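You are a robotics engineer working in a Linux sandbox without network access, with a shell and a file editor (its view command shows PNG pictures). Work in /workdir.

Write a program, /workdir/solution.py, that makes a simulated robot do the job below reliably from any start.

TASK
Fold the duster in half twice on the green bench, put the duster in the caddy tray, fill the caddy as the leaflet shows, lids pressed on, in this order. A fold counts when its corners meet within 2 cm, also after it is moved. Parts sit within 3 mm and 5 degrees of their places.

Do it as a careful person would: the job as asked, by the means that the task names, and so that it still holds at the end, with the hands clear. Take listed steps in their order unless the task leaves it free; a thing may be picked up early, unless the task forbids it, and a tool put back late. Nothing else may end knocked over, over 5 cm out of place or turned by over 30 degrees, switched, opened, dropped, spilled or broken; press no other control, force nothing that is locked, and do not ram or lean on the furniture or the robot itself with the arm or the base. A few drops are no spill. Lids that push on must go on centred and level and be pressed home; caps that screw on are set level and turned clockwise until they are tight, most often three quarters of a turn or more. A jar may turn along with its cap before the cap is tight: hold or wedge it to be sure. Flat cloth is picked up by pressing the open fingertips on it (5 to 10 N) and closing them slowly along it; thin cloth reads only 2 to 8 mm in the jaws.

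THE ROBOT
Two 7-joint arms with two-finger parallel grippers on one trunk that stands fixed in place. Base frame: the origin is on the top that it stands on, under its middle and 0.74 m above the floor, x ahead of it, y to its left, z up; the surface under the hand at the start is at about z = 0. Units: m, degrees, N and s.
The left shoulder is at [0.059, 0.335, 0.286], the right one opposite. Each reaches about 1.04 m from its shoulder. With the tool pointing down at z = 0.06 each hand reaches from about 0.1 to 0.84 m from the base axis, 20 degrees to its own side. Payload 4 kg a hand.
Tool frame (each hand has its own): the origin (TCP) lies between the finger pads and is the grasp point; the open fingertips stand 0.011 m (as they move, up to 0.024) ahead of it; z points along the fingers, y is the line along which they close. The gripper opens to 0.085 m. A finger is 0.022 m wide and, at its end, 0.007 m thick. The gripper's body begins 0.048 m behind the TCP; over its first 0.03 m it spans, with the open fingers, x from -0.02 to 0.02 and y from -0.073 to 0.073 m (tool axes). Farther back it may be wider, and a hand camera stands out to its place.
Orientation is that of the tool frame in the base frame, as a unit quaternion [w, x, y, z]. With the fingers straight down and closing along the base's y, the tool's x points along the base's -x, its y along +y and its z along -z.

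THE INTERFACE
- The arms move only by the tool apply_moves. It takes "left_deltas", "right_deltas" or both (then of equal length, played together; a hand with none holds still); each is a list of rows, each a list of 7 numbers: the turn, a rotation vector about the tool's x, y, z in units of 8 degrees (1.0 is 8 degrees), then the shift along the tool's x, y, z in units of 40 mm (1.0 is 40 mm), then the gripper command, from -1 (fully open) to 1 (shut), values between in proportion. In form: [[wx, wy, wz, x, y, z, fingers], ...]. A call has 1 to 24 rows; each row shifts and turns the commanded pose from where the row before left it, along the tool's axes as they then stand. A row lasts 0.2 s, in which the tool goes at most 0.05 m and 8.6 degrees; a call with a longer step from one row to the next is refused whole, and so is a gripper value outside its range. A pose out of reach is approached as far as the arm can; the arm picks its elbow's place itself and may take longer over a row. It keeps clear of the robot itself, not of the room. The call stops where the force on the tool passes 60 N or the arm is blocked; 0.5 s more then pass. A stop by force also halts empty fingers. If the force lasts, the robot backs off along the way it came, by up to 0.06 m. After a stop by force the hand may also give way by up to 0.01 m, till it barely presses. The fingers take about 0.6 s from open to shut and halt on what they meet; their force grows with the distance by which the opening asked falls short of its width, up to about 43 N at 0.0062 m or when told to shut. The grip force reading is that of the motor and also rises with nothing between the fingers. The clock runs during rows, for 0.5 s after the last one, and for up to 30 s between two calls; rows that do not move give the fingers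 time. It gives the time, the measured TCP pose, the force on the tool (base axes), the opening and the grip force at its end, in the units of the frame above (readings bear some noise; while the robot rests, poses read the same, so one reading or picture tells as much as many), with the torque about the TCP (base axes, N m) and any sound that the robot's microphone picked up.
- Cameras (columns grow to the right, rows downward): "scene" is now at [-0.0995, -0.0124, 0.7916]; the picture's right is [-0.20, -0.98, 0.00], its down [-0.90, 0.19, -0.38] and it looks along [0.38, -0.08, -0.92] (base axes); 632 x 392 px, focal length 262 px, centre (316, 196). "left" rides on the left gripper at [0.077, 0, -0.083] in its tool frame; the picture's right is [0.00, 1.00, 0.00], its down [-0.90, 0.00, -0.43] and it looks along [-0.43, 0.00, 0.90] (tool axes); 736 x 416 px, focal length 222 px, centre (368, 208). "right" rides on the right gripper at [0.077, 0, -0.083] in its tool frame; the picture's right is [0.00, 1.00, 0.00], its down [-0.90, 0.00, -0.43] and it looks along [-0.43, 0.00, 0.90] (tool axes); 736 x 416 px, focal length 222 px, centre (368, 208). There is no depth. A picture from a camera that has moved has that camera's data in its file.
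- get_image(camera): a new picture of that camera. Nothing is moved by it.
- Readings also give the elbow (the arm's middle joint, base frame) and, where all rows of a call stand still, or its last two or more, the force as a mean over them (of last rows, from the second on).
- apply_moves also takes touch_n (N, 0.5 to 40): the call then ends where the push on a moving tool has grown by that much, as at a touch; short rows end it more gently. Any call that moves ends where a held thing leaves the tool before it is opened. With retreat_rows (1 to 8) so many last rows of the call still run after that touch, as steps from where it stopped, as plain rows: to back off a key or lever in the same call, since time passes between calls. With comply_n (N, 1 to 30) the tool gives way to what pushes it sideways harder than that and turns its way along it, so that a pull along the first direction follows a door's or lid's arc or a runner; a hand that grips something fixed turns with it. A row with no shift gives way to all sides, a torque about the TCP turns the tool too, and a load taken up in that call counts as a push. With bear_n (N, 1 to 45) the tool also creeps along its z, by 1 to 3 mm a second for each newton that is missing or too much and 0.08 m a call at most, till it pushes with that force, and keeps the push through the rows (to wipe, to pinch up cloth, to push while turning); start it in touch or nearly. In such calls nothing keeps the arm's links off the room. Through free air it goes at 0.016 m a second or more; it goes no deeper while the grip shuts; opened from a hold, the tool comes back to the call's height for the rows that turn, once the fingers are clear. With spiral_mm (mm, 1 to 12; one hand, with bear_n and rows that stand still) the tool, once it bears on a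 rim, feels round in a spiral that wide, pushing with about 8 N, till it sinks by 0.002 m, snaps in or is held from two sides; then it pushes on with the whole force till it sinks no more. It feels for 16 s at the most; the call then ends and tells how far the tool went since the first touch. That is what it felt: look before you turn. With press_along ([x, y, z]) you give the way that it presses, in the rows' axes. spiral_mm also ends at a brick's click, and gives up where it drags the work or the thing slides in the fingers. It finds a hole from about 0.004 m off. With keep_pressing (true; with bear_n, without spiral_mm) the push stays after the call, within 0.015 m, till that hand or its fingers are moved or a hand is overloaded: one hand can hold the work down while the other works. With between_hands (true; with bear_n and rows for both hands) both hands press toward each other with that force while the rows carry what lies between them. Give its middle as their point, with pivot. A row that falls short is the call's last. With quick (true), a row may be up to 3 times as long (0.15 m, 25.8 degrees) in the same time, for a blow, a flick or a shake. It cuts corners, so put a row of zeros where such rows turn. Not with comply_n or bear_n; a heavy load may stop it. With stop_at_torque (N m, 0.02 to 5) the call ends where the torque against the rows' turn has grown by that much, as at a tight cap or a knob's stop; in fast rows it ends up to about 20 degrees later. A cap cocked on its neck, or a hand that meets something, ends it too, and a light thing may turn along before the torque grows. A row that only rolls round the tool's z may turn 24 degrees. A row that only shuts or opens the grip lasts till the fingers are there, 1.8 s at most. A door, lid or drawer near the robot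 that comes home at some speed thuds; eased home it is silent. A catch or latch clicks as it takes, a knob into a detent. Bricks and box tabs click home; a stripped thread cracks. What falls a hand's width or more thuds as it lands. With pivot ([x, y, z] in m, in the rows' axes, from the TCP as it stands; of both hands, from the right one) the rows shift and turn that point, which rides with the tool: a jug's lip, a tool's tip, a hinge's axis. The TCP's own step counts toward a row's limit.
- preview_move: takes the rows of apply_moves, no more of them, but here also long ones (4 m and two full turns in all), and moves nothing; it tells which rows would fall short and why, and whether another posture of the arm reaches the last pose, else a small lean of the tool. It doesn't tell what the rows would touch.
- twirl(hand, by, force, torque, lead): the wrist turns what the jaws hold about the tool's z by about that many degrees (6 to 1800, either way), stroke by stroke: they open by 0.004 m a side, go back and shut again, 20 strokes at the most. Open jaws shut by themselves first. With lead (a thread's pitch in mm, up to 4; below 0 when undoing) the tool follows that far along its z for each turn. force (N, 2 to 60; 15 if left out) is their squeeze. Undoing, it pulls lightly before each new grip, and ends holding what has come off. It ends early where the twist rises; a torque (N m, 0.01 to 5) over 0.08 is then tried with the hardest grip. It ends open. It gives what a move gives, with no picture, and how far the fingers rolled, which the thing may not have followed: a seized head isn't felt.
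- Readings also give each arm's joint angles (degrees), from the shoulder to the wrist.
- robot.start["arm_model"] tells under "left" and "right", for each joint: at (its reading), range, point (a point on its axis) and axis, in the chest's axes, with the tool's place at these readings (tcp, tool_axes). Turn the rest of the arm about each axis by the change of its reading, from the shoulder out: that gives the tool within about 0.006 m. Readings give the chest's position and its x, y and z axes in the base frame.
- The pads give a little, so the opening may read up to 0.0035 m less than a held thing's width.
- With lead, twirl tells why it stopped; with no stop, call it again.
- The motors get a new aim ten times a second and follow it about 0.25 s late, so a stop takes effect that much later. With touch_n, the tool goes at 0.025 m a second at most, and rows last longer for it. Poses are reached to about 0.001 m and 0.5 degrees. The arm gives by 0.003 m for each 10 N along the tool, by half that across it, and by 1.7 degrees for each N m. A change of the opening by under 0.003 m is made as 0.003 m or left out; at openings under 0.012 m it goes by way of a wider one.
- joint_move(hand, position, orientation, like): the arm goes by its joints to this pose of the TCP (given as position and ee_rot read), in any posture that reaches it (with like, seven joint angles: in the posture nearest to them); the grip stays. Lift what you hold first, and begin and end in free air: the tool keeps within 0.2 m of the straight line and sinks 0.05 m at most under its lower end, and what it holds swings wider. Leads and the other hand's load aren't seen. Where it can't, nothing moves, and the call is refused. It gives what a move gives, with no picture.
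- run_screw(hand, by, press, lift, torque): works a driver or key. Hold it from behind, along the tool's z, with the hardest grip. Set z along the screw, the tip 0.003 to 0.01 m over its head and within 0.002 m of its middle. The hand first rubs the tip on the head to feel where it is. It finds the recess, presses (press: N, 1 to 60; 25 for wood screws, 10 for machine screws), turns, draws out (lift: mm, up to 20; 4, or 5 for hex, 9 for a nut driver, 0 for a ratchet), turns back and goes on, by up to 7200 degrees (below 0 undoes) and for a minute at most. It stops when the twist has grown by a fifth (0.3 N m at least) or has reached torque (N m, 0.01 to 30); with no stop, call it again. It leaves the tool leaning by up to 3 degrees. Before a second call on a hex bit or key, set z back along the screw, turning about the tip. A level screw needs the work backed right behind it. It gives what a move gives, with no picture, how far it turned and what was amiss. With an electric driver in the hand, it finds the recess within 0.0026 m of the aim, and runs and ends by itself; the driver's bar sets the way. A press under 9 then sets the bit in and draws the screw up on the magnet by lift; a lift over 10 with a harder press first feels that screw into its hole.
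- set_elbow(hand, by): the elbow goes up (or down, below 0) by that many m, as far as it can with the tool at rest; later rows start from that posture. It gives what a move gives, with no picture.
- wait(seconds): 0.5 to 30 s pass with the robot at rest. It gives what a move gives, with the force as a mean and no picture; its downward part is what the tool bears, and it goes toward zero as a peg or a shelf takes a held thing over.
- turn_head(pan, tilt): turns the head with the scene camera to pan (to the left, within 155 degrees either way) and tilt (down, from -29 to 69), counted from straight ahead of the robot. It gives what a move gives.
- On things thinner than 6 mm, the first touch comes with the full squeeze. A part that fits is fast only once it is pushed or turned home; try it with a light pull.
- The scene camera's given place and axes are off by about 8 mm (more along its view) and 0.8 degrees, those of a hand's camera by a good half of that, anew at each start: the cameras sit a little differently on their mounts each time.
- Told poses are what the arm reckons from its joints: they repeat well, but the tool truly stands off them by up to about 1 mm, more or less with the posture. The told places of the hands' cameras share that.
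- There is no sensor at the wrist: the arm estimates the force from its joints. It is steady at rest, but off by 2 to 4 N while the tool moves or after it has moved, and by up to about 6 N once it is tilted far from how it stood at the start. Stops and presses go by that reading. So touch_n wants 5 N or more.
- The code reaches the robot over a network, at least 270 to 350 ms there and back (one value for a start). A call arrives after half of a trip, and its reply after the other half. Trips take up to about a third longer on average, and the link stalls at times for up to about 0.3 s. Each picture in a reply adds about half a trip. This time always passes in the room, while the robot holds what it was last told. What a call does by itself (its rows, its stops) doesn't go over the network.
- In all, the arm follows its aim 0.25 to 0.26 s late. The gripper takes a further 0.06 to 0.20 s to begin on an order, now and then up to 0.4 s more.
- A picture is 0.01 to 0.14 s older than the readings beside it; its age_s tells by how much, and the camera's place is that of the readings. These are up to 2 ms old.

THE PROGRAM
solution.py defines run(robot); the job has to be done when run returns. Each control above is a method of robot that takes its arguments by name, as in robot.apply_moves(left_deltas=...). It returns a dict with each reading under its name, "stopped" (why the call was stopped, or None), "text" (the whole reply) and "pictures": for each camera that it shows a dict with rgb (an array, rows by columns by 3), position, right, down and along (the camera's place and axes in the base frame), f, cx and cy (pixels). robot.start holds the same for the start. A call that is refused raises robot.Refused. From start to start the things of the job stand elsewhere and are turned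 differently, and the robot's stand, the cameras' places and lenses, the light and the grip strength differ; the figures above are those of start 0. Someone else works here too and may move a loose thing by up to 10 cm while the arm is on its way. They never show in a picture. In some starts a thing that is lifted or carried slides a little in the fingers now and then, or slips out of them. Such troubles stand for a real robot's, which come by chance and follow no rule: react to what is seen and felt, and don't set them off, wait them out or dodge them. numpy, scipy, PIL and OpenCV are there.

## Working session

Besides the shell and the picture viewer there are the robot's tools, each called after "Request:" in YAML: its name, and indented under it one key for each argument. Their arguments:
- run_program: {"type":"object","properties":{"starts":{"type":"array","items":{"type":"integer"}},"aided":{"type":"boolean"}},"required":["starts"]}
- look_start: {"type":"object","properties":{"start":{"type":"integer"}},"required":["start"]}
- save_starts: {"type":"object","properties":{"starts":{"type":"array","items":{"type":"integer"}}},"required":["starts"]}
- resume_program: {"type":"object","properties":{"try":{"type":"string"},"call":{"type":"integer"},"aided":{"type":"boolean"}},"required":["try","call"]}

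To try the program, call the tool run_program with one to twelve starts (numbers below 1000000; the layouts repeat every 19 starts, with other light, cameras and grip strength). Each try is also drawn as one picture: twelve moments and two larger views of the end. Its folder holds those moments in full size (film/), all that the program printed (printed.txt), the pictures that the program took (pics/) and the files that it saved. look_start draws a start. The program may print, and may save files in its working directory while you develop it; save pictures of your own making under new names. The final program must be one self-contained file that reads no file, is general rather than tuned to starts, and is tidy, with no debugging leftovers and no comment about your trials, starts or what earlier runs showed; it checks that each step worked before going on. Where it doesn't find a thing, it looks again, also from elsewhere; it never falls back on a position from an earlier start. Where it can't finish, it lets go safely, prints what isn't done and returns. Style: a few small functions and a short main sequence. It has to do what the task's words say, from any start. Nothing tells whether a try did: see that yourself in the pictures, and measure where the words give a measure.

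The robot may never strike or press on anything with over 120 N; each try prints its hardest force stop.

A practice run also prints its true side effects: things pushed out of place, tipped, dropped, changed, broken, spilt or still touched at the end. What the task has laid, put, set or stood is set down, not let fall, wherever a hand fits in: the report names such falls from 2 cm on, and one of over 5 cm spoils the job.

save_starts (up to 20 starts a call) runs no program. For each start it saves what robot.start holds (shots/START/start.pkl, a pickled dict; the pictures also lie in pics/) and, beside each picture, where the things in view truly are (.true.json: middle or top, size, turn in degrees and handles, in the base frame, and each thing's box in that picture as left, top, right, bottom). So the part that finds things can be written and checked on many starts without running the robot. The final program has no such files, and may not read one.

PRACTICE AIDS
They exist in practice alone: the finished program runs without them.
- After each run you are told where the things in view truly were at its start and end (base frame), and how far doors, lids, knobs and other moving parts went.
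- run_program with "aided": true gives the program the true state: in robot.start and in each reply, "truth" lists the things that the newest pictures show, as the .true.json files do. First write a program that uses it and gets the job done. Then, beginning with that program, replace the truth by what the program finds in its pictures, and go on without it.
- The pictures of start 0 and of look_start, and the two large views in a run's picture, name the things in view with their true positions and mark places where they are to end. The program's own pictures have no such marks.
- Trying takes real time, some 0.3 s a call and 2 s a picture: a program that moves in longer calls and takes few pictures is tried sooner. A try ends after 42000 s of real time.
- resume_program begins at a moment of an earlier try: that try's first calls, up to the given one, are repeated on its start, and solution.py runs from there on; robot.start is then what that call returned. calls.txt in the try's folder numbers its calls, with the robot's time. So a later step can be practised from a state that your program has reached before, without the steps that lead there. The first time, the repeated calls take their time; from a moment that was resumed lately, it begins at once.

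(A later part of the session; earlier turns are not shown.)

Request:
run_program:
  starts: [115,134,126,145,130,149,132,151,114,116,117,119]
  aided: true

```text
start 115: the program ran to its end; ended at 115 s after 39 calls; force stops 0; side effects: none; picture: runs/049_start115/film.png
truly, at the start (base frame, m): duster middle [0.391, 0.361, 0.022], its own corners [[0.322, 0.299, 0.005], [0.308, 0.387, 0.001], [0.439, 0.337, 0.025], [0.438, 0.268, 0.001]], 20% lying open; green bench top [0.325, -0.135, 0.0], turned 90.0 degrees; caddy tray top [0.365, -0.078, 0.018], turned 90.0 degrees; small oil bottle middle [0.414, -0.489, 0.015], turned 2.0 degrees; small cleaner bottle middle [0.264, -0.383, 0.053], turned -104.0 degrees; small cream bottle middle [0.31, -0.395, 0.053], turned -90.0 degrees; polish tin middle [0.184, 0.043, 0.021], turned -31.0 degrees; polish tin middle [0.175, -0.051, 0.026], turned -46.0 degrees; shine brush middle [0.185, -0.407, 0.028], turned -102.0 degrees; polish knob middle [0.26, -0.432, 0.035], turned 76.0 degrees; polish lid middle [0.192, -0.315, 0.017], turned -172.0 degrees; polish lid middle [0.178, -0.169, 0.017], turned -65.0 degrees; care caddy middle [0.365, -0.157, 0.026], turned -90.0 degrees; caddy board middle [0.315, -0.205, 0.006], turned -90.0 degrees; caddy leaflet middle [0.593, -0.259, 0.133], turned -90.0 degrees
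truly, at the end (base frame, m): duster middle [0.391, 0.361, 0.022], its own corners [[0.322, 0.299, 0.005], [0.308, 0.387, 0.001], [0.439, 0.337, 0.025], [0.438, 0.268, 0.001]], 20% lying open; green bench top [0.325, -0.135, 0.0], turned 90.0 degrees; caddy tray top [0.365, -0.078, 0.018], turned 90.0 degrees; small oil bottle middle [0.414, -0.489, 0.015], turned 2.0 degrees; small cleaner bottle middle [0.264, -0.383, 0.053], turned -104.0 degrees; small cream bottle middle [0.31, -0.395, 0.053], turned -90.0 degrees; polish tin middle [0.184, 0.043, 0.021], turned -31.0 degrees; polish tin middle [0.175, -0.051, 0.026], turned -46.0 degrees; shine brush middle [0.185, -0.407, 0.028], turned -102.0 degrees; polish knob middle [0.26, -0.432, 0.035], turned 76.0 degrees; polish lid middle [0.192, -0.315, 0.017], turned -172.0 degrees; polish lid middle [0.178, -0.169, 0.017], turned -65.0 degrees; care caddy middle [0.365, -0.157, 0.026], turned -90.0 degrees; caddy board middle [0.315, -0.205, 0.006], turned -90.0 degrees; leather coin purse middle [0.355, 0.546, 0.008], turned -4.0 degrees; caddy leaflet middle [0.593, -0.259, 0.133], turned -90.0 degrees

start 134: the program ran to its end; ended at 93 s after 37 calls; force stops 0; side effects: none; picture: runs/049_start134/film.png
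truly, at the start (base frame, m): duster middle [0.392, 0.361, 0.022], its own corners [[0.322, 0.299, 0.005], [0.308, 0.386, 0.001], [0.439, 0.337, 0.025], [0.439, 0.268, 0.001]], 20% lying open; green bench top [0.325, -0.135, 0.0], turned 90.0 degrees; caddy tray top [0.365, -0.078, 0.018], turned 90.0 degrees; small oil bottle middle [0.414, -0.489, 0.015], turned 2.0 degrees; small cleaner bottle middle [0.264, -0.383, 0.053], turned -104.0 degrees; small cream bottle middle [0.31, -0.395, 0.053], turned -90.0 degrees; polish tin middle [0.184, 0.043, 0.021], turned -31.0 degrees; polish tin middle [0.175, -0.051, 0.026], turned -46.0 degrees; shine brush middle [0.185, -0.407, 0.028], turned -102.0 degrees; polish knob middle [0.26, -0.432, 0.035], turned 76.0 degrees; polish lid middle [0.192, -0.315, 0.017], turned -172.0 degrees; polish lid middle [0.178, -0.169, 0.017], turned -65.0 degrees; care caddy middle [0.365, -0.157, 0.026], turned -90.0 degrees; caddy leaflet middle [0.593, -0.259, 0.133], turned -90.0 degrees; caddy board middle [0.315, -0.205, 0.006], turned -90.0 degrees
truly, at the end (base frame, m): duster middle [0.392, 0.361, 0.022], its own corners [[0.322, 0.299, 0.005], [0.308, 0.386, 0.001], [0.439, 0.337, 0.025], [0.439, 0.268, 0.001]], 20% lying open; green bench top [0.325, -0.135, 0.0], turned 90.0 degrees; caddy tray top [0.365, -0.078, 0.018], turned 90.0 degrees; small oil bottle middle [0.414, -0.489, 0.015], turned 2.0 degrees; small cleaner bottle middle [0.264, -0.383, 0.053], turned -104.0 degrees; small cream bottle middle [0.31, -0.395, 0.053], turned -90.0 degrees; polish tin middle [0.184, 0.043, 0.021], turned -31.0 degrees; polish tin middle [0.175, -0.051, 0.026], turned -46.0 degrees; shine brush middle [0.185, -0.407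, 0.028], turned -102.0 degrees; polish knob middle [0.26, -0.432, 0.035], turned 76.0 degrees; polish lid middle [0.192, -0.315, 0.017], turned -172.0 degrees; polish lid middle [0.178, -0.169, 0.017], turned -65.0 degrees; care caddy middle [0.365, -0.157, 0.026], turned -90.0 degrees; caddy board middle [0.315, -0.205, 0.006], turned -90.0 degrees; leather coin purse middle [0.355, 0.546, 0.008], turned -4.0 degrees; caddy leaflet middle [0.593, -0.259, 0.133], turned -90.0 degrees
truly, parts that move: brown mailer right back ear turns from 90 (shut) to 0 (open) degrees: 0 at the start, 0 to 0 on the way, 0 at the end

start 126: the program ran to its end; ended at 88 s after 38 calls; force stops 0; side effects: none; picture: runs/049_start126/film.png
truly, at the start (base frame, m): duster middle [0.398, 0.289, 0.018], its own corners [[0.33, 0.22, 0.01], [0.308, 0.315, 0.005], [0.453, 0.268, 0.025], [0.455, 0.212, 0.001]], 21% lying open; green bench top [0.375, -0.185, 0.0], turned 90.0 degrees; caddy tray top [0.415, -0.128, 0.018], turned 90.0 degrees; small oil bottle middle [0.221, -0.546, 0.015], turned 180.0 degrees; small cleaner bottle middle [0.499, -0.549, 0.015], turned -180.0 degrees; small cream bottle middle [0.346, -0.538, 0.015], turned 178.0 degrees; polish tin middle [0.25, -0.06, 0.026], turned -90.0 degrees; polish tin middle [0.25, -0.145, 0.026], turned -90.0 degrees; shine brush middle [0.237, -0.427, 0.028], turned -90.0 degrees; polish knob middle [0.409, -0.53, 0.014], turned 6.0 degrees; polish lid middle [0.218, -0.314, 0.017], turned 170.0 degrees; polish lid middle [0.219, -0.219, 0.017], turned 100.0 degrees; care caddy middle [0.415, -0.207, 0.026], turned -90.0 degrees; caddy board middle [0.365, -0.255, 0.006], turned -90.0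 degrees; caddy leaflet middle [0.649, -0.196, 0.133], turned -88.0 degrees
truly, at the end (base frame, m): duster middle [0.398, 0.289, 0.018], its own corners [[0.33, 0.22, 0.01], [0.308, 0.315, 0.005], [0.453, 0.268, 0.025], [0.455, 0.212, 0.001]], 21% lying open; green bench top [0.375, -0.185, 0.0], turned 90.0 degrees; caddy tray top [0.415, -0.128, 0.018], turned 90.0 degrees; small oil bottle middle [0.221, -0.546, 0.015], turned 180.0 degrees; small cleaner bottle middle [0.499, -0.549, 0.015], turned -180.0 degrees; small cream bottle middle [0.346, -0.538, 0.015], turned 178.0 degrees; polish tin middle [0.25, -0.06, 0.026], turned -90.0 degrees; polish tin middle [0.25, -0.145, 0.026], turned -90.0 degrees; shine brush middle [0.237, -0.427, 0.028], turned -90.0 degrees; polish knob middle [0.409, -0.53, 0.014], turned 6.0 degrees; polish lid middle [0.218, -0.314, 0.017], turned 170.0 degrees; polish lid middle [0.219, -0.219, 0.017], turned 100.0 degrees; care caddy middle [0.415, -0.207, 0.026], turned -90.0 degrees; caddy board middle [0.365, -0.255, 0.006], turned -90.0 degrees; leather coin purse middle [0.405, 0.496, 0.008], turned -4.0 degrees; caddy leaflet middle [0.649, -0.196, 0.133], turned -88.0 degrees

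start 145: the program ran to its end; ended at 76 s after 35 calls; force stops 0; side effects: none; picture: runs/049_start145/film.png
truly, at the start (base frame, m): duster middle [0.398, 0.289, 0.018], its own corners [[0.33, 0.22, 0.01], [0.308, 0.315, 0.005], [0.453, 0.268, 0.025], [0.455, 0.212, 0.001]], 21% lying open; green bench top [0.375, -0.185, 0.0], turned 90.0 degrees; caddy tray top [0.415, -0.128, 0.018], turned 90.0 degrees; small oil bottle middle [0.221, -0.546, 0.015], turned 180.0 degrees; small cleaner bottle middle [0.499, -0.549, 0.015], turned -180.0 degrees; small cream bottle middle [0.346, -0.538, 0.015], turned 178.0 degrees; polish tin middle [0.25, -0.06, 0.026], turned -90.0 degrees; polish tin middle [0.25, -0.145, 0.026], turned -90.0 degrees; shine brush middle [0.237, -0.427, 0.028], turned -90.0 degrees; polish knob middle [0.409, -0.53, 0.014], turned 6.0 degrees; polish lid middle [0.218, -0.314, 0.017], turned 170.0 degrees; polish lid middle [0.219, -0.219, 0.017], turned 100.0 degrees; care caddy middle [0.415, -0.207, 0.026], turned -90.0 degrees; caddy board middle [0.365, -0.255, 0.006], turned -90.0 degrees; caddy leaflet middle [0.649, -0.196, 0.133], turned -88.0 degrees
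truly, at the end (base frame, m): duster middle [0.398, 0.289, 0.018], its own corners [[0.33, 0.22, 0.01], [0.308, 0.315, 0.005], [0.453, 0.268, 0.025], [0.455, 0.212, 0.001]], 21% lying open; green bench top [0.375, -0.185, 0.0], turned 90.0 degrees; caddy tray top [0.415, -0.128, 0.018], turned 90.0 degrees; small oil bottle middle [0.221, -0.546, 0.015], turned 180.0 degrees; small cleaner bottle middle [0.499, -0.549, 0.015], turned -180.0 degrees; small cream bottle middle [0.346, -0.538, 0.015], turned 178.0 degrees; polish tin middle [0.25, -0.06, 0.026], turned -90.0 degrees; polish tin middle [0.25, -0.145, 0.026], turned -90.0 degrees; shine brush middle [0.237, -0.427, 0.028], turned -90.0 degrees; polish knob middle [0.409, -0.53, 0.014], turned 6.0 degrees; polish lid middle [0.218, -0.314, 0.017], turned 170.0 degrees; polish lid middle [0.219, -0.219, 0.017], turned 100.0 degrees; care caddy middle [0.415, -0.207, 0.026], turned -90.0 degrees; caddy board middle [0.365, -0.255, 0.006], turned -90.0 degrees; leather coin purse middle [0.405, 0.496, 0.008], turned -4.0 degrees; caddy leaflet middle [0.649, -0.196, 0.133], turned -88.0 degrees

start 130: the program ran to its end; ended at 92 s after 39 calls; force stops 0; side effects: none; picture: runs/049_start130/film.png
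truly, at the start (base frame, m): duster middle [0.372, 0.397, 0.021], its own corners [[0.32, 0.367, 0.001], [0.292, 0.436, 0.003], [0.402, 0.368, 0.029], [0.413, 0.305, 0.001]], 20% lying open; green bench top [0.375, -0.085, 0.0], turned 90.0 degrees; caddy tray top [0.415, -0.028, 0.018], turned 90.0 degrees; small oil bottle middle [0.309, -0.325, 0.053], turned 101.0 degrees; small cleaner bottle middle [0.486, -0.442, 0.015], turned -179.0 degrees; small cream bottle middle [0.36, -0.345, 0.053], turned -90.0 degrees; polish tin middle [0.196, 0.053, 0.023], turned 125.0 degrees; polish tin middle [0.25, -0.045, 0.026], turned -90.0 degrees; shine brush middle [0.206, -0.399, 0.025], turned 26.0 degrees; polish knob middle [0.363, -0.438, 0.014], turned -10.0 degrees; polish lid middle [0.25, -0.217, 0.017], turned 90.0 degrees; polish lid middle [0.226, -0.139, 0.017], turned -116.0 degrees; care caddy middle [0.415, -0.107, 0.026], turned -90.0 degrees; caddy board middle [0.365, -0.155, 0.006], turned -90.0 degrees; caddy leaflet middle [0.663, -0.095, 0.133], turned -87.0 degrees
truly, at the end (base frame, m): duster middle [0.372, 0.397, 0.021], its own corners [[0.32, 0.367, 0.001], [0.292, 0.436, 0.003], [0.402, 0.368, 0.029], [0.413, 0.305, 0.001]], 20% lying open; green bench top [0.375, -0.085, 0.0], turned 90.0 degrees; caddy tray top [0.415, -0.028, 0.018], turned 90.0 degrees; small oil bottle middle [0.309, -0.325, 0.053], turned 101.0 degrees; small cleaner bottle middle [0.486, -0.442, 0.015], turned -179.0 degrees; small cream bottle middle [0.36, -0.345, 0.053], turned -90.0 degrees; polish tin middle [0.196, 0.053, 0.023], turned 125.0 degrees; polish tin middle [0.25, -0.045, 0.026], turned -90.0 degrees; shine brush middle [0.206, -0.399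, 0.025], turned 26.0 degrees; polish knob middle [0.363, -0.438, 0.014], turned -10.0 degrees; polish lid middle [0.25, -0.217, 0.017], turned 90.0 degrees; polish lid middle [0.226, -0.139, 0.017], turned -116.0 degrees; care caddy middle [0.415, -0.107, 0.026], turned -90.0 degrees; caddy board middle [0.365, -0.155, 0.006], turned -90.0 degrees; leather coin purse middle [0.405, 0.596, 0.008], turned -4.0 degrees; balm tin middle [0.275, 0.596, 0.008], turned -85.0 degrees

start 149: the program ran to its end; ended at 71 s after 33 calls; force stops 0; side effects: none; picture: runs/049_start149/film.png
truly, at the start (base frame, m): duster middle [0.372, 0.397, 0.021], its own corners [[0.32, 0.367, 0.001], [0.292, 0.436, 0.003], [0.402, 0.368, 0.029], [0.413, 0.305, 0.001]], 20% lying open; green bench top [0.375, -0.085, 0.0], turned 90.0 degrees; caddy tray top [0.415, -0.028, 0.018], turned 90.0 degrees; small oil bottle middle [0.309, -0.325, 0.053], turned 101.0 degrees; small cleaner bottle middle [0.486, -0.442, 0.015], turned -179.0 degrees; small cream bottle middle [0.36, -0.345, 0.053], turned -90.0 degrees; polish tin middle [0.196, 0.053, 0.023], turned 125.0 degrees; polish tin middle [0.25, -0.045, 0.026], turned -90.0 degrees; shine brush middle [0.206, -0.399, 0.025], turned 26.0 degrees; polish knob middle [0.363, -0.438, 0.014], turned -10.0 degrees; polish lid middle [0.25, -0.217, 0.017], turned 90.0 degrees; polish lid middle [0.226, -0.139, 0.017], turned -116.0 degrees; care caddy middle [0.415, -0.107, 0.026], turned -90.0 degrees; caddy board middle [0.365, -0.155, 0.006], turned -90.0 degrees; caddy leaflet middle [0.663, -0.095, 0.133], turned -87.0 degrees; leather coin purse middle [0.405, 0.596, 0.008], turned -4.0 degrees
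truly, at the end (base frame, m): duster middle [0.372, 0.397, 0.021], its own corners [[0.32, 0.367, 0.001], [0.292, 0.436, 0.003], [0.402, 0.368, 0.029], [0.413, 0.305, 0.001]], 20% lying open; green bench top [0.375, -0.085, 0.0], turned 90.0 degrees; caddy tray top [0.415, -0.028, 0.018], turned 90.0 degrees; small oil bottle middle [0.309, -0.325, 0.053], turned 101.0 degrees; small cleaner bottle middle [0.486, -0.442, 0.015], turned -179.0 degrees; small cream bottle middle [0.36, -0.345, 0.053], turned -90.0 degrees; polish tin middle [0.196, 0.053, 0.023], turned 125.0 degrees; polish tin middle [0.25, -0.045, 0.026], turned -90.0 degrees; shine brush middle [0.206, -0.399, 0.025], turned 26.0 degrees; polish knob middle [0.363, -0.438, 0.014], turned -10.0 degrees; polish lid middle [0.25, -0.217, 0.017], turned 90.0 degrees; polish lid middle [0.226, -0.139, 0.017], turned -116.0 degrees; care caddy middle [0.415, -0.107, 0.026], turned -90.0 degrees; caddy board middle [0.365, -0.155, 0.006], turned -90.0 degrees; leather coin purse middle [0.405, 0.596, 0.008], turned -4.0 degrees; balm tin middle [0.275, 0.596, 0.008], turned -85.0 degrees

start 132: the program ran to its end; ended at 440 s after 199 calls; force stops 0; side effects: none; picture: runs/049_start132/film.png
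truly, at the start (base frame, m): duster middle [0.341, 0.354, 0.02], its own corners [[0.29, 0.325, 0.001], [0.259, 0.388, 0.008], [0.353, 0.327, 0.05], [0.395, 0.26, 0.001]], 20% lying open; green bench top [0.375, -0.135, 0.0], turned 90.0 degrees; caddy tray top [0.415, -0.078, 0.018], turned 90.0 degrees; small oil bottle middle [0.391, -0.481, 0.015], turned 0.0 degrees; small cleaner bottle middle [0.509, -0.429, 0.053], turned -2.0 degrees; small cream bottle middle [0.413, -0.37, 0.053], turned 23.0 degrees; polish tin middle [0.219, -0.016, 0.026], turned 172.0 degrees; polish tin middle [0.211, -0.095, 0.026], turned 57.0 degrees; shine brush middle [0.2, -0.347, 0.027], turned -177.0 degrees; polish knob middle [0.297, -0.395, 0.035], turned -90.0 degrees; polish lid middle [0.25, -0.267, 0.017], turned 90.0 degrees; polish lid middle [0.207, -0.188, 0.017], turned 166.0 degrees; care caddy middle [0.415, -0.157, 0.026], turned -90.0 degrees; caddy board middle [0.365, -0.205, 0.006], turned -90.0 degrees; caddy leaflet middle [0.671, -0.203, 0.133], turned -87.0 degrees
truly, at the end (base frame, m): duster middle [0.41, -0.08, 0.021], its own corners [[0.345, -0.001, 0.019], [0.337, -0.009, 0.019], [0.333, -0.017, 0.023], [0.343, -0.018, 0.027]], 27% lying open; green bench top [0.375, -0.135, 0.0], turned 90.0 degrees; caddy tray top [0.415, -0.078, 0.018], turned 90.0 degrees; small oil bottle middle [0.391, -0.481, 0.015], turned 0.0 degrees; small cleaner bottle middle [0.509, -0.429, 0.053], turned -2.0 degrees; small cream bottle middle [0.413, -0.37, 0.053], turned 22.0 degrees; polish tin middle [0.219, -0.016, 0.026], turned 172.0 degrees; polish tin middle [0.211, -0.095, 0.026], turned 57.0 degrees; shine brush middle [0.2, -0.347, 0.027],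 turned -177.0 degrees; polish knob middle [0.297, -0.395, 0.035], turned -90.0 degrees; polish lid middle [0.25, -0.267, 0.017], turned 90.0 degrees; polish lid middle [0.207, -0.188, 0.017], turned 166.0 degrees; care caddy middle [0.415, -0.157, 0.026], turned -90.0 degrees; caddy board middle [0.365, -0.205, 0.006], turned -90.0 degrees; caddy leaflet middle [0.671, -0.203, 0.133], turned -87.0 degrees
truly, parts that move: brown mailer right inner wall turns from 90 (shut) to 0 (open) degrees: 0 at the start, 0 to 0 on the way, 0 at the end; brown mailer right outer wall turns from 90 (shut) to 0 (open) degrees: -0 at the start, -0 to -0 on the way, -0 at the end; brown mailer right wall top turns from 90 (shut) to 0 (open) degrees: 0 at the start, 0 to 0 on the way, 0 at the end
duster: the duster is not in the fingers; trying again
The duster lies folded in the tray and the caddy is filled.

start 151: the program ran to its end; ended at 84 s after 37 calls; force stops 0; side effects: none; picture: runs/049_start151/film.png
truly, at the start (base frame, m): duster middle [0.341, 0.354, 0.02], its own corners [[0.29, 0.325, 0.001], [0.259, 0.388, 0.008], [0.353, 0.327, 0.05], [0.395, 0.26, 0.001]], 20% lying open; green bench top [0.375, -0.135, 0.0], turned 90.0 degrees; caddy tray top [0.415, -0.078, 0.018], turned 90.0 degrees; small oil bottle middle [0.391, -0.481, 0.015], turned 0.0 degrees; small cleaner bottle middle [0.509, -0.429, 0.053], turned -2.0 degrees; small cream bottle middle [0.413, -0.37, 0.053], turned 23.0 degrees; polish tin middle [0.219, -0.016, 0.026], turned 172.0 degrees; polish tin middle [0.211, -0.095, 0.026], turned 57.0 degrees; shine brush middle [0.2, -0.347, 0.027], turned -177.0 degrees; polish knob middle [0.297, -0.395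, 0.035], turned -90.0 degrees; polish lid middle [0.25, -0.267, 0.017], turned 90.0 degrees; polish lid middle [0.207, -0.188, 0.017], turned 166.0 degrees; care caddy middle [0.415, -0.157, 0.026], turned -90.0 degrees; caddy leaflet middle [0.671, -0.203, 0.133], turned -87.0 degrees; caddy board middle [0.365, -0.205, 0.006], turned -90.0 degrees
truly, at the end (base frame, m): duster middle [0.341, 0.354, 0.02], its own corners [[0.29, 0.325, 0.001], [0.259, 0.388, 0.008], [0.353, 0.327, 0.05], [0.395, 0.26, 0.001]], 20% lying open; green bench top [0.375, -0.135, 0.0], turned 90.0 degrees; caddy tray top [0.415, -0.078, 0.018], turned 90.0 degrees; small oil bottle middle [0.391, -0.481, 0.015], turned 0.0 degrees; small cleaner bottle middle [0.509, -0.429, 0.053], turned -2.0 degrees; small cream bottle middle [0.413, -0.37, 0.053], turned 23.0 degrees; polish tin middle [0.219, -0.016, 0.026], turned 172.0 degrees; polish tin middle [0.211, -0.095, 0.026], turned 57.0 degrees; shine brush middle [0.2, -0.347, 0.027], turned -177.0 degrees; polish knob middle [0.297, -0.395, 0.035], turned -90.0 degrees; polish lid middle [0.25, -0.267, 0.017], turned 90.0 degrees; polish lid middle [0.207, -0.188, 0.017], turned 166.0 degrees; care caddy middle [0.415, -0.157, 0.026], turned -90.0 degrees; caddy board middle [0.365, -0.205, 0.006], turned -90.0 degrees; leather coin purse middle [0.405, 0.546, 0.008], turned -4.0 degrees; balm tin middle [0.275, 0.546, 0.008], turned -85.0 degrees

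start 114: the program ran to its end; ended at 76 s after 35 calls; force stops 0; side effects: none; picture: runs/049_start114/film.png
truly, at the start (base frame, m): duster middle [0.365, 0.42, 0.017], its own corners [[0.29, 0.346, 0.012], [0.268, 0.432, 0.014], [0.429, 0.43, 0.001], [0.409, 0.327, 0.001]], 25% lying open; green bench top [0.375, -0.085, 0.0], turned 90.0 degrees; caddy tray top [0.415, -0.028, 0.018], turned 90.0 degrees; small oil bottle middle [0.147, -0.386, 0.015], turned -90.0 degrees; small cleaner bottle middle [0.268, -0.431, 0.015], turned 180.0 degrees; small cream bottle middle [0.278, -0.203, 0.053], turned 119.0 degrees; polish tin middle [0.195, 0.052, 0.022], turned -177.0 degrees; polish tin middle [0.272, -0.048, 0.026], turned 83.0 degrees; shine brush middle [0.187, -0.301, 0.023], turned 127.0 degrees; polish knob middle [0.357, -0.448, 0.014], turned -37.0 degrees; polish lid middle [0.466, -0.357, 0.017], turned 21.0 degrees; polish lid middle [0.201, -0.122, 0.016], turned -10.0 degrees; care caddy middle [0.415, -0.107, 0.026], turned -90.0 degrees; caddy board middle [0.365, -0.155, 0.006], turned -90.0 degrees; caddy leaflet middle [0.664, -0.065, 0.133], turned -94.0 degrees
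truly, at the end (base frame, m): duster middle [0.365, 0.42, 0.017], its own corners [[0.29, 0.346, 0.012], [0.268, 0.432, 0.014], [0.429, 0.43, 0.001], [0.409, 0.327, 0.001]], 25% lying open; green bench top [0.375, -0.085, 0.0], turned 90.0 degrees; caddy tray top [0.415, -0.028, 0.018], turned 90.0 degrees; small oil bottle middle [0.147, -0.386, 0.015], turned -90.0 degrees; small cleaner bottle middle [0.268, -0.431, 0.015], turned 180.0 degrees; small cream bottle middle [0.278, -0.203, 0.053], turned 119.0 degrees; polish tin middle [0.195, 0.052, 0.022], turned -177.0 degrees; polish tin middle [0.272, -0.048, 0.026], turned 83.0 degrees; shine brush middle [0.187, -0.301, 0.023], turned 127.0 degrees; polish knob middle [0.357, -0.448, 0.014], turned -37.0 degrees; polish lid middle [0.466, -0.357, 0.017], turned 21.0 degrees; polish lid middle [0.201, -0.122, 0.016], turned -10.0 degrees; care caddy middle [0.415, -0.107, 0.026], turned -90.0 degrees; caddy board middle [0.365, -0.155, 0.006], turned -90.0 degrees; leather coin purse middle [0.405, 0.596, 0.008], turned -4.0 degrees; balm tin middle [0.275, 0.596, 0.008], turned -85.0 degrees

start 116: the program ran to its end; ended at 76 s after 35 calls; force stops 0; side effects: none; picture: runs/049_start116/film.png
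truly, at the start (base frame, m): duster middle [0.385, 0.302, 0.017], its own corners [[0.294, 0.245, 0.001], [0.292, 0.323, 0.018], [0.478, 0.327, 0.001], [0.451, 0.223, 0.001]], 25% lying open; green bench top [0.375, -0.185, 0.0], turned 90.0 degrees; caddy tray top [0.415, -0.128, 0.018], turned 90.0 degrees; small oil bottle middle [0.335, -0.545, 0.015], turned -1.0 degrees; small cleaner bottle middle [0.305, -0.423, 0.053], turned 77.0 degrees; small cream bottle middle [0.383, -0.432, 0.053], turned -52.0 degrees; polish tin middle [0.213, -0.021, 0.026], turned -176.0 degrees; polish tin middle [0.192, -0.11, 0.021], turned 115.0 degrees; shine brush middle [0.234, -0.507, 0.023], turned 149.0 degrees; polish knob middle [0.413, -0.547, 0.014], turned -157.0 degrees; polish lid middle [0.26, -0.311, 0.017], turned -22.0 degrees; polish lid middle [0.225, -0.192, 0.017], turned -94.0 degrees; care caddy middle [0.415, -0.207, 0.026], turned -90.0 degrees; caddy board middle [0.365, -0.255, 0.006], turned -90.0 degrees; caddy leaflet middle [0.648, -0.245, 0.133], turned -89.0 degrees
truly, at the end (base frame, m): duster middle [0.385, 0.302, 0.017], its own corners [[0.294, 0.245, 0.001], [0.292, 0.323, 0.018], [0.478, 0.327, 0.001], [0.451, 0.223, 0.001]], 25% lying open; green bench top [0.375, -0.185, 0.0], turned 90.0 degrees; caddy tray top [0.415, -0.128, 0.018], turned 90.0 degrees; small oil bottle middle [0.335, -0.545, 0.015], turned -1.0 degrees; small cleaner bottle middle [0.305, -0.423, 0.053], turned 77.0 degrees; small cream bottle middle [0.383, -0.432, 0.053], turned -52.0 degrees; polish tin middle [0.213, -0.021, 0.026], turned -176.0 degrees; polish tin middle [0.192, -0.11, 0.021], turned 115.0 degrees; shine brush middle [0.234, -0.507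, 0.023], turned 149.0 degrees; polish knob middle [0.413, -0.547, 0.014], turned -157.0 degrees; polish lid middle [0.26, -0.311, 0.017], turned -22.0 degrees; polish lid middle [0.225, -0.192, 0.017], turned -94.0 degrees; care caddy middle [0.415, -0.207, 0.026], turned -90.0 degrees; caddy board middle [0.365, -0.255, 0.006], turned -90.0 degrees; leather coin purse middle [0.405, 0.496, 0.008], turned -4.0 degrees; caddy leaflet middle [0.648, -0.245, 0.133], turned -89.0 degrees

start 117: the program ran to its end; ended at 105 s after 37 calls; force stops 0; side effects: none; picture: runs/049_start117/film.png
truly, at the start (base frame, m): duster middle [0.337, 0.361, 0.019], its own corners [[0.265, 0.293, 0.001], [0.25, 0.381, 0.011], [0.421, 0.375, 0.001], [0.403, 0.288, 0.001]], 23% lying open; green bench top [0.325, -0.135, 0.0], turned 90.0 degrees; caddy tray top [0.365, -0.078, 0.018], turned 90.0 degrees; small oil bottle middle [0.47, -0.489, 0.015], turned 2.0 degrees; small cleaner bottle middle [0.212, -0.481, 0.015], turned 0.0 degrees; small cream bottle middle [0.443, -0.368, 0.053], turned 72.0 degrees; polish tin middle [0.2, -0.01, 0.026], turned -90.0 degrees; polish tin middle [0.171, -0.096, 0.026], turned 12.0 degrees; shine brush middle [0.178, -0.351, 0.028], turned -77.0 degrees; polish knob middle [0.381, -0.396, 0.035], turned -117.0 degrees; polish lid middle [0.2, -0.267, 0.017], turned 90.0 degrees; polish lid middle [0.166, -0.17, 0.017], turned 173.0 degrees; care caddy middle [0.365, -0.157, 0.026], turned -90.0 degrees; caddy board middle [0.315, -0.205, 0.006], turned -90.0 degrees; caddy leaflet middle [0.616, -0.127, 0.133], turned -89.0 degrees
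truly, at the end (base frame, m): duster middle [0.337, 0.361, 0.019], its own corners [[0.265, 0.293, 0.001], [0.25, 0.381, 0.011], [0.421, 0.375, 0.001], [0.403, 0.288, 0.001]], 23% lying open; green bench top [0.325, -0.135, 0.0], turned 90.0 degrees; caddy tray top [0.365, -0.078, 0.018], turned 90.0 degrees; small oil bottle middle [0.47, -0.489, 0.015], turned 2.0 degrees; small cleaner bottle middle [0.212, -0.481, 0.015], turned 0.0 degrees; small cream bottle middle [0.443, -0.368, 0.053], turned 72.0 degrees; polish tin middle [0.2, -0.01, 0.026], turned -90.0 degrees; polish tin middle [0.171, -0.096, 0.026], turned 12.0 degrees; shine brush middle [0.178, -0.351, 0.028], turned -77.0 degrees; polish knob middle [0.381, -0.396, 0.035], turned -117.0 degrees; polish lid middle [0.2, -0.267, 0.017], turned 90.0 degrees; polish lid middle [0.166, -0.17, 0.017], turned 173.0 degrees; care caddy middle [0.365, -0.157, 0.026], turned -90.0 degrees; caddy board middle [0.315, -0.205, 0.006], turned -90.0 degrees; leather coin purse middle [0.355, 0.546, 0.008], turned -4.0 degrees; balm tin middle [0.225, 0.546, 0.008], turned -85.0 degrees

start 119: the program ran to its end; ended at 86 s after 36 calls; force stops 0; side effects: none; picture: runs/049_start119/film.png
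truly, at the start (base frame, m): duster middle [0.403, 0.285, 0.016], its own corners [[0.307, 0.26, 0.001], [0.335, 0.347, 0.01], [0.473, 0.258, 0.001], [0.415, 0.185, 0.001]], 25% lying open; green bench top [0.375, -0.185, 0.0], turned 90.0 degrees; caddy tray top [0.415, -0.128, 0.018], turned 90.0 degrees; small oil bottle middle [0.269, -0.388, 0.053], turned 101.0 degrees; small cleaner bottle middle [0.571, -0.509, 0.015], turned -112.0 degrees; small cream bottle middle [0.47, -0.549, 0.015], turned -179.0 degrees; polish tin middle [0.208, -0.05, 0.026], turned -23.0 degrees; polish tin middle [0.192, -0.128, 0.021], turned -96.0 degrees; shine brush middle [0.194, -0.45, 0.025], turned 162.0 degrees; polish knob middle [0.315, -0.553, 0.014], turned -170.0 degrees; polish lid middle [0.228, -0.31, 0.017], turned 36.0 degrees; polish lid middle [0.25, -0.231, 0.017], turned 90.0 degrees; caddy leaflet middle [0.666, -0.244, 0.133], turned -91.0 degrees; care caddy middle [0.415, -0.207, 0.026], turned -90.0 degrees; caddy board middle [0.365, -0.255, 0.006], turned -90.0 degrees
truly, at the end (base frame, m): duster middle [0.403, 0.285, 0.016], its own corners [[0.307, 0.26, 0.001], [0.335, 0.347, 0.01], [0.473, 0.258, 0.001], [0.415, 0.185, 0.001]], 25% lying open; green bench top [0.375, -0.185, 0.0], turned 90.0 degrees; caddy tray top [0.415, -0.128, 0.018], turned 90.0 degrees; small oil bottle middle [0.269, -0.388, 0.053], turned 101.0 degrees; small cleaner bottle middle [0.571, -0.509, 0.015], turned -112.0 degrees; small cream bottle middle [0.47, -0.549, 0.015], turned -179.0 degrees; polish tin middle [0.208, -0.05, 0.026], turned -23.0 degrees; polish tin middle [0.192, -0.128, 0.021], turned -96.0 degrees; shine brush middle [0.194, -0.45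, 0.025], turned 162.0 degrees; polish knob middle [0.315, -0.553, 0.014], turned -170.0 degrees; polish lid middle [0.228, -0.31, 0.017], turned 36.0 degrees; polish lid middle [0.25, -0.231, 0.017], turned 90.0 degrees; care caddy middle [0.415, -0.207, 0.026], turned -90.0 degrees; caddy board middle [0.365, -0.255, 0.006], turned -90.0 degrees; leather coin purse middle [0.405, 0.496, 0.008], turned -4.0 degrees; caddy leaflet middle [0.666, -0.244, 0.133], turned -91.0 degrees
```

```bash
cd /workdir; grep -c "FALSE PEEL" runs/049_start*/log.txt | tr '\n' ' '; echo; python3 dev/seq.py 049 132; grep -n "TROUBLE\|ACT\|shut\|VIEW" runs/049_start132/log.txt | cut -c1-200 | head -30; sed -i 's/\[:2\]; Q=/[:3]; Q=/' dev/t_v5.py; python3 dev/t_v5.py 049 | grep -v '^    '
```

```text
runs/049_start114/log.txt:0 runs/049_start115/log.txt:1 runs/049_start116/log.txt:0 runs/049_start117/log.txt:0 runs/049_start119/log.txt:0 runs/049_start126/log.txt:1 runs/049_start130/log.txt:1 runs/049_start132/log.txt:0 runs/049_start134/log.txt:1 runs/049_start145/log.txt:1 runs/049_start149/log.txt:1 runs/049_start151/log.txt:1 
132 31:.2 P[0] !duster is not in 55:.2 P[20] 76:.42 d 91:.91hh-h d 106:.95hh-h d 121:.99hhhh 145:L2g[10,8] 180:L4g15 199:L4g20
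6:[  121] VIEW 31 t 76 L None [342,503] [25,157,183,165] bl [4,0,14,17] w 21 hem 48 open 0.2 3h3 2-118 1-14
7:[  161] ACT P[0]
8:[  163]     shut [353,331,52] 85 42 [0.0] [[-64,-16,1],[-95,47,7],[2,-16,44],[41,-81,1]]
9:[  180] TROUBLE the duster is not in the fingers
10:[  192] VIEW 55 t 127 L None [343,503] [25,157,182,165] bl [4,0,14,16] w 20 hem 47 open 0.2 3h3 2-118
11:[  289] ACT P[20]
12:[  291]     shut [354,328,46] 88 66 [0.002] [[-64,-13,1],[-95,49,7],[0,-15,45],[42,-78,1]]
13:[  341] VIEW 76 t 192 L None [501,529] open 0.42 0-54 3h3 1-29 0h8
17:[  378] VIEW 91 t 216 L None [448,409] [293,238,290,303] bl [8,1,12,8] w 11 hem 4 open 0.91 off [4,7,40,7] z[1,1,6,1] hh-h
21:[  408] VIEW 106 t 239 L None [464,408] [292,262,291,302] bl [4,3,16,9] w 11 hem 4 open 0.95 off [2,1,49,9] z[1,2,5,1] hh-h
25:[  437] VIEW 121 t 262 L None [389,377] [289,288,290,294] bl [5,3,2,1] w 2 hem 4 open 0.99 off [7,3,3,5] z[1,1,5,1] hhhh
28:[  485]   shut 131 [(0.0029, 0), (0.0029, 3)]
32:[  560] VIEW 145 t 316 L 2 [383,442] [298,145,293,145] bl [5,3,0,1] w 3 hem 8 open 0.51 GAP [10,8] z[3,1,1,5]
35:[  635]   shut 157 [(0.0041, 8)]
37:[  705]   shut 164 [(0.0049, 4)]
42:[  800] VIEW 180 t 399 L 4 [344,318] [148,158,145,151] bl [5,2,5,3] w 1 hem 14 open 0.27 GAP 15 [[14,-1,1],[4,-6,1],[0,0,5],[13,-2,8]]
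44:[  825]   shut 188 [(0.0032, 15)]
46:[  905] VIEW 199 t 439 L 4 [412,75] [161,158,148,149] bl [5,11,4,9] w 4 hem 15 open 0.27 GAP 20 [[12,16,19],[4,8,19],[0,0,23],[10,-1,27]]
114 0 true [429. 430.   1.] mid [378. 418.] []
115 1 true [439. 337.  25.] mid [395. 357.] [([2.0, 5.0, 4.0], [172, 82]), ([0.0, 4.0, 1.0], [166, 81]), ([-1.0, 4.0, -2.0], [161, 82])]
116 2 true [478. 327.   1.] mid [392. 301.] []
117 3 true [421. 375.   1.] mid [348. 361.] []
119 5 true [473. 258.   1.] mid [411. 280.] []
126 12 true [453. 268.  25.] mid [398. 286.] [([-2.0, 3.0, 1.0], [-175, 105])]
130 16 true [402. 368.  29.] mid [372. 393.] [([0.0, 2.0, 1.0], [157, 57]), ([1.0, 2.0, 4.0], [139, 53])]
132 18 true [353. 327.  50.] mid [342. 346.] [([-0.0, 4.0, 2.0], [128, 41]), ([-1.0, 4.0, 2.0], [126, 40]), ([-1.0, 4.0, 2.0], [125, 37])]
134 1 true [439. 337.  25.] mid [395. 356.] [([-0.0, 3.0, 2.0], [171, 80]), ([0.0, 3.0, 2.0], [166, 81]), ([-0.0, 3.0, 2.0], [161, 80])]
145 12 true [453. 268.  25.] mid [399. 286.] [([1.0, 4.0, 4.0], [-174, 105])]
149 16 true [402. 368.  29.] mid [371. 392.] [([1.0, 3.0, 1.0], [143, 56])]
151 18 true [353. 327.  50.] mid [343. 344.] [([2.0, 4.0, 2.0], [130, 42]), ([1.0, 3.0, 1.0], [129, 40]), ([0.0, 4.0, 0.0], [129, 38])]
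```

```bash
cd /workdir; python3 - <<'E'
import sys; sys.path.insert(0,'dev')
from ed import *
sub('85_cloth',"path = [(tip + 0.01 * inward + 0.05 * Z, yaw), (tip + 0.01 * inward - 0.008 * Z, yaw),","path = [(tip + 0.008 * inward + 0.05 * Z, yaw), (tip + 0.008 * inward - 0.012 * Z, yaw),")
E
bash dev/build.sh dev/notes.py dev/exp16.py
```

```text
DUPLICATES ['overview', 'fill_caddy', 'run']
```

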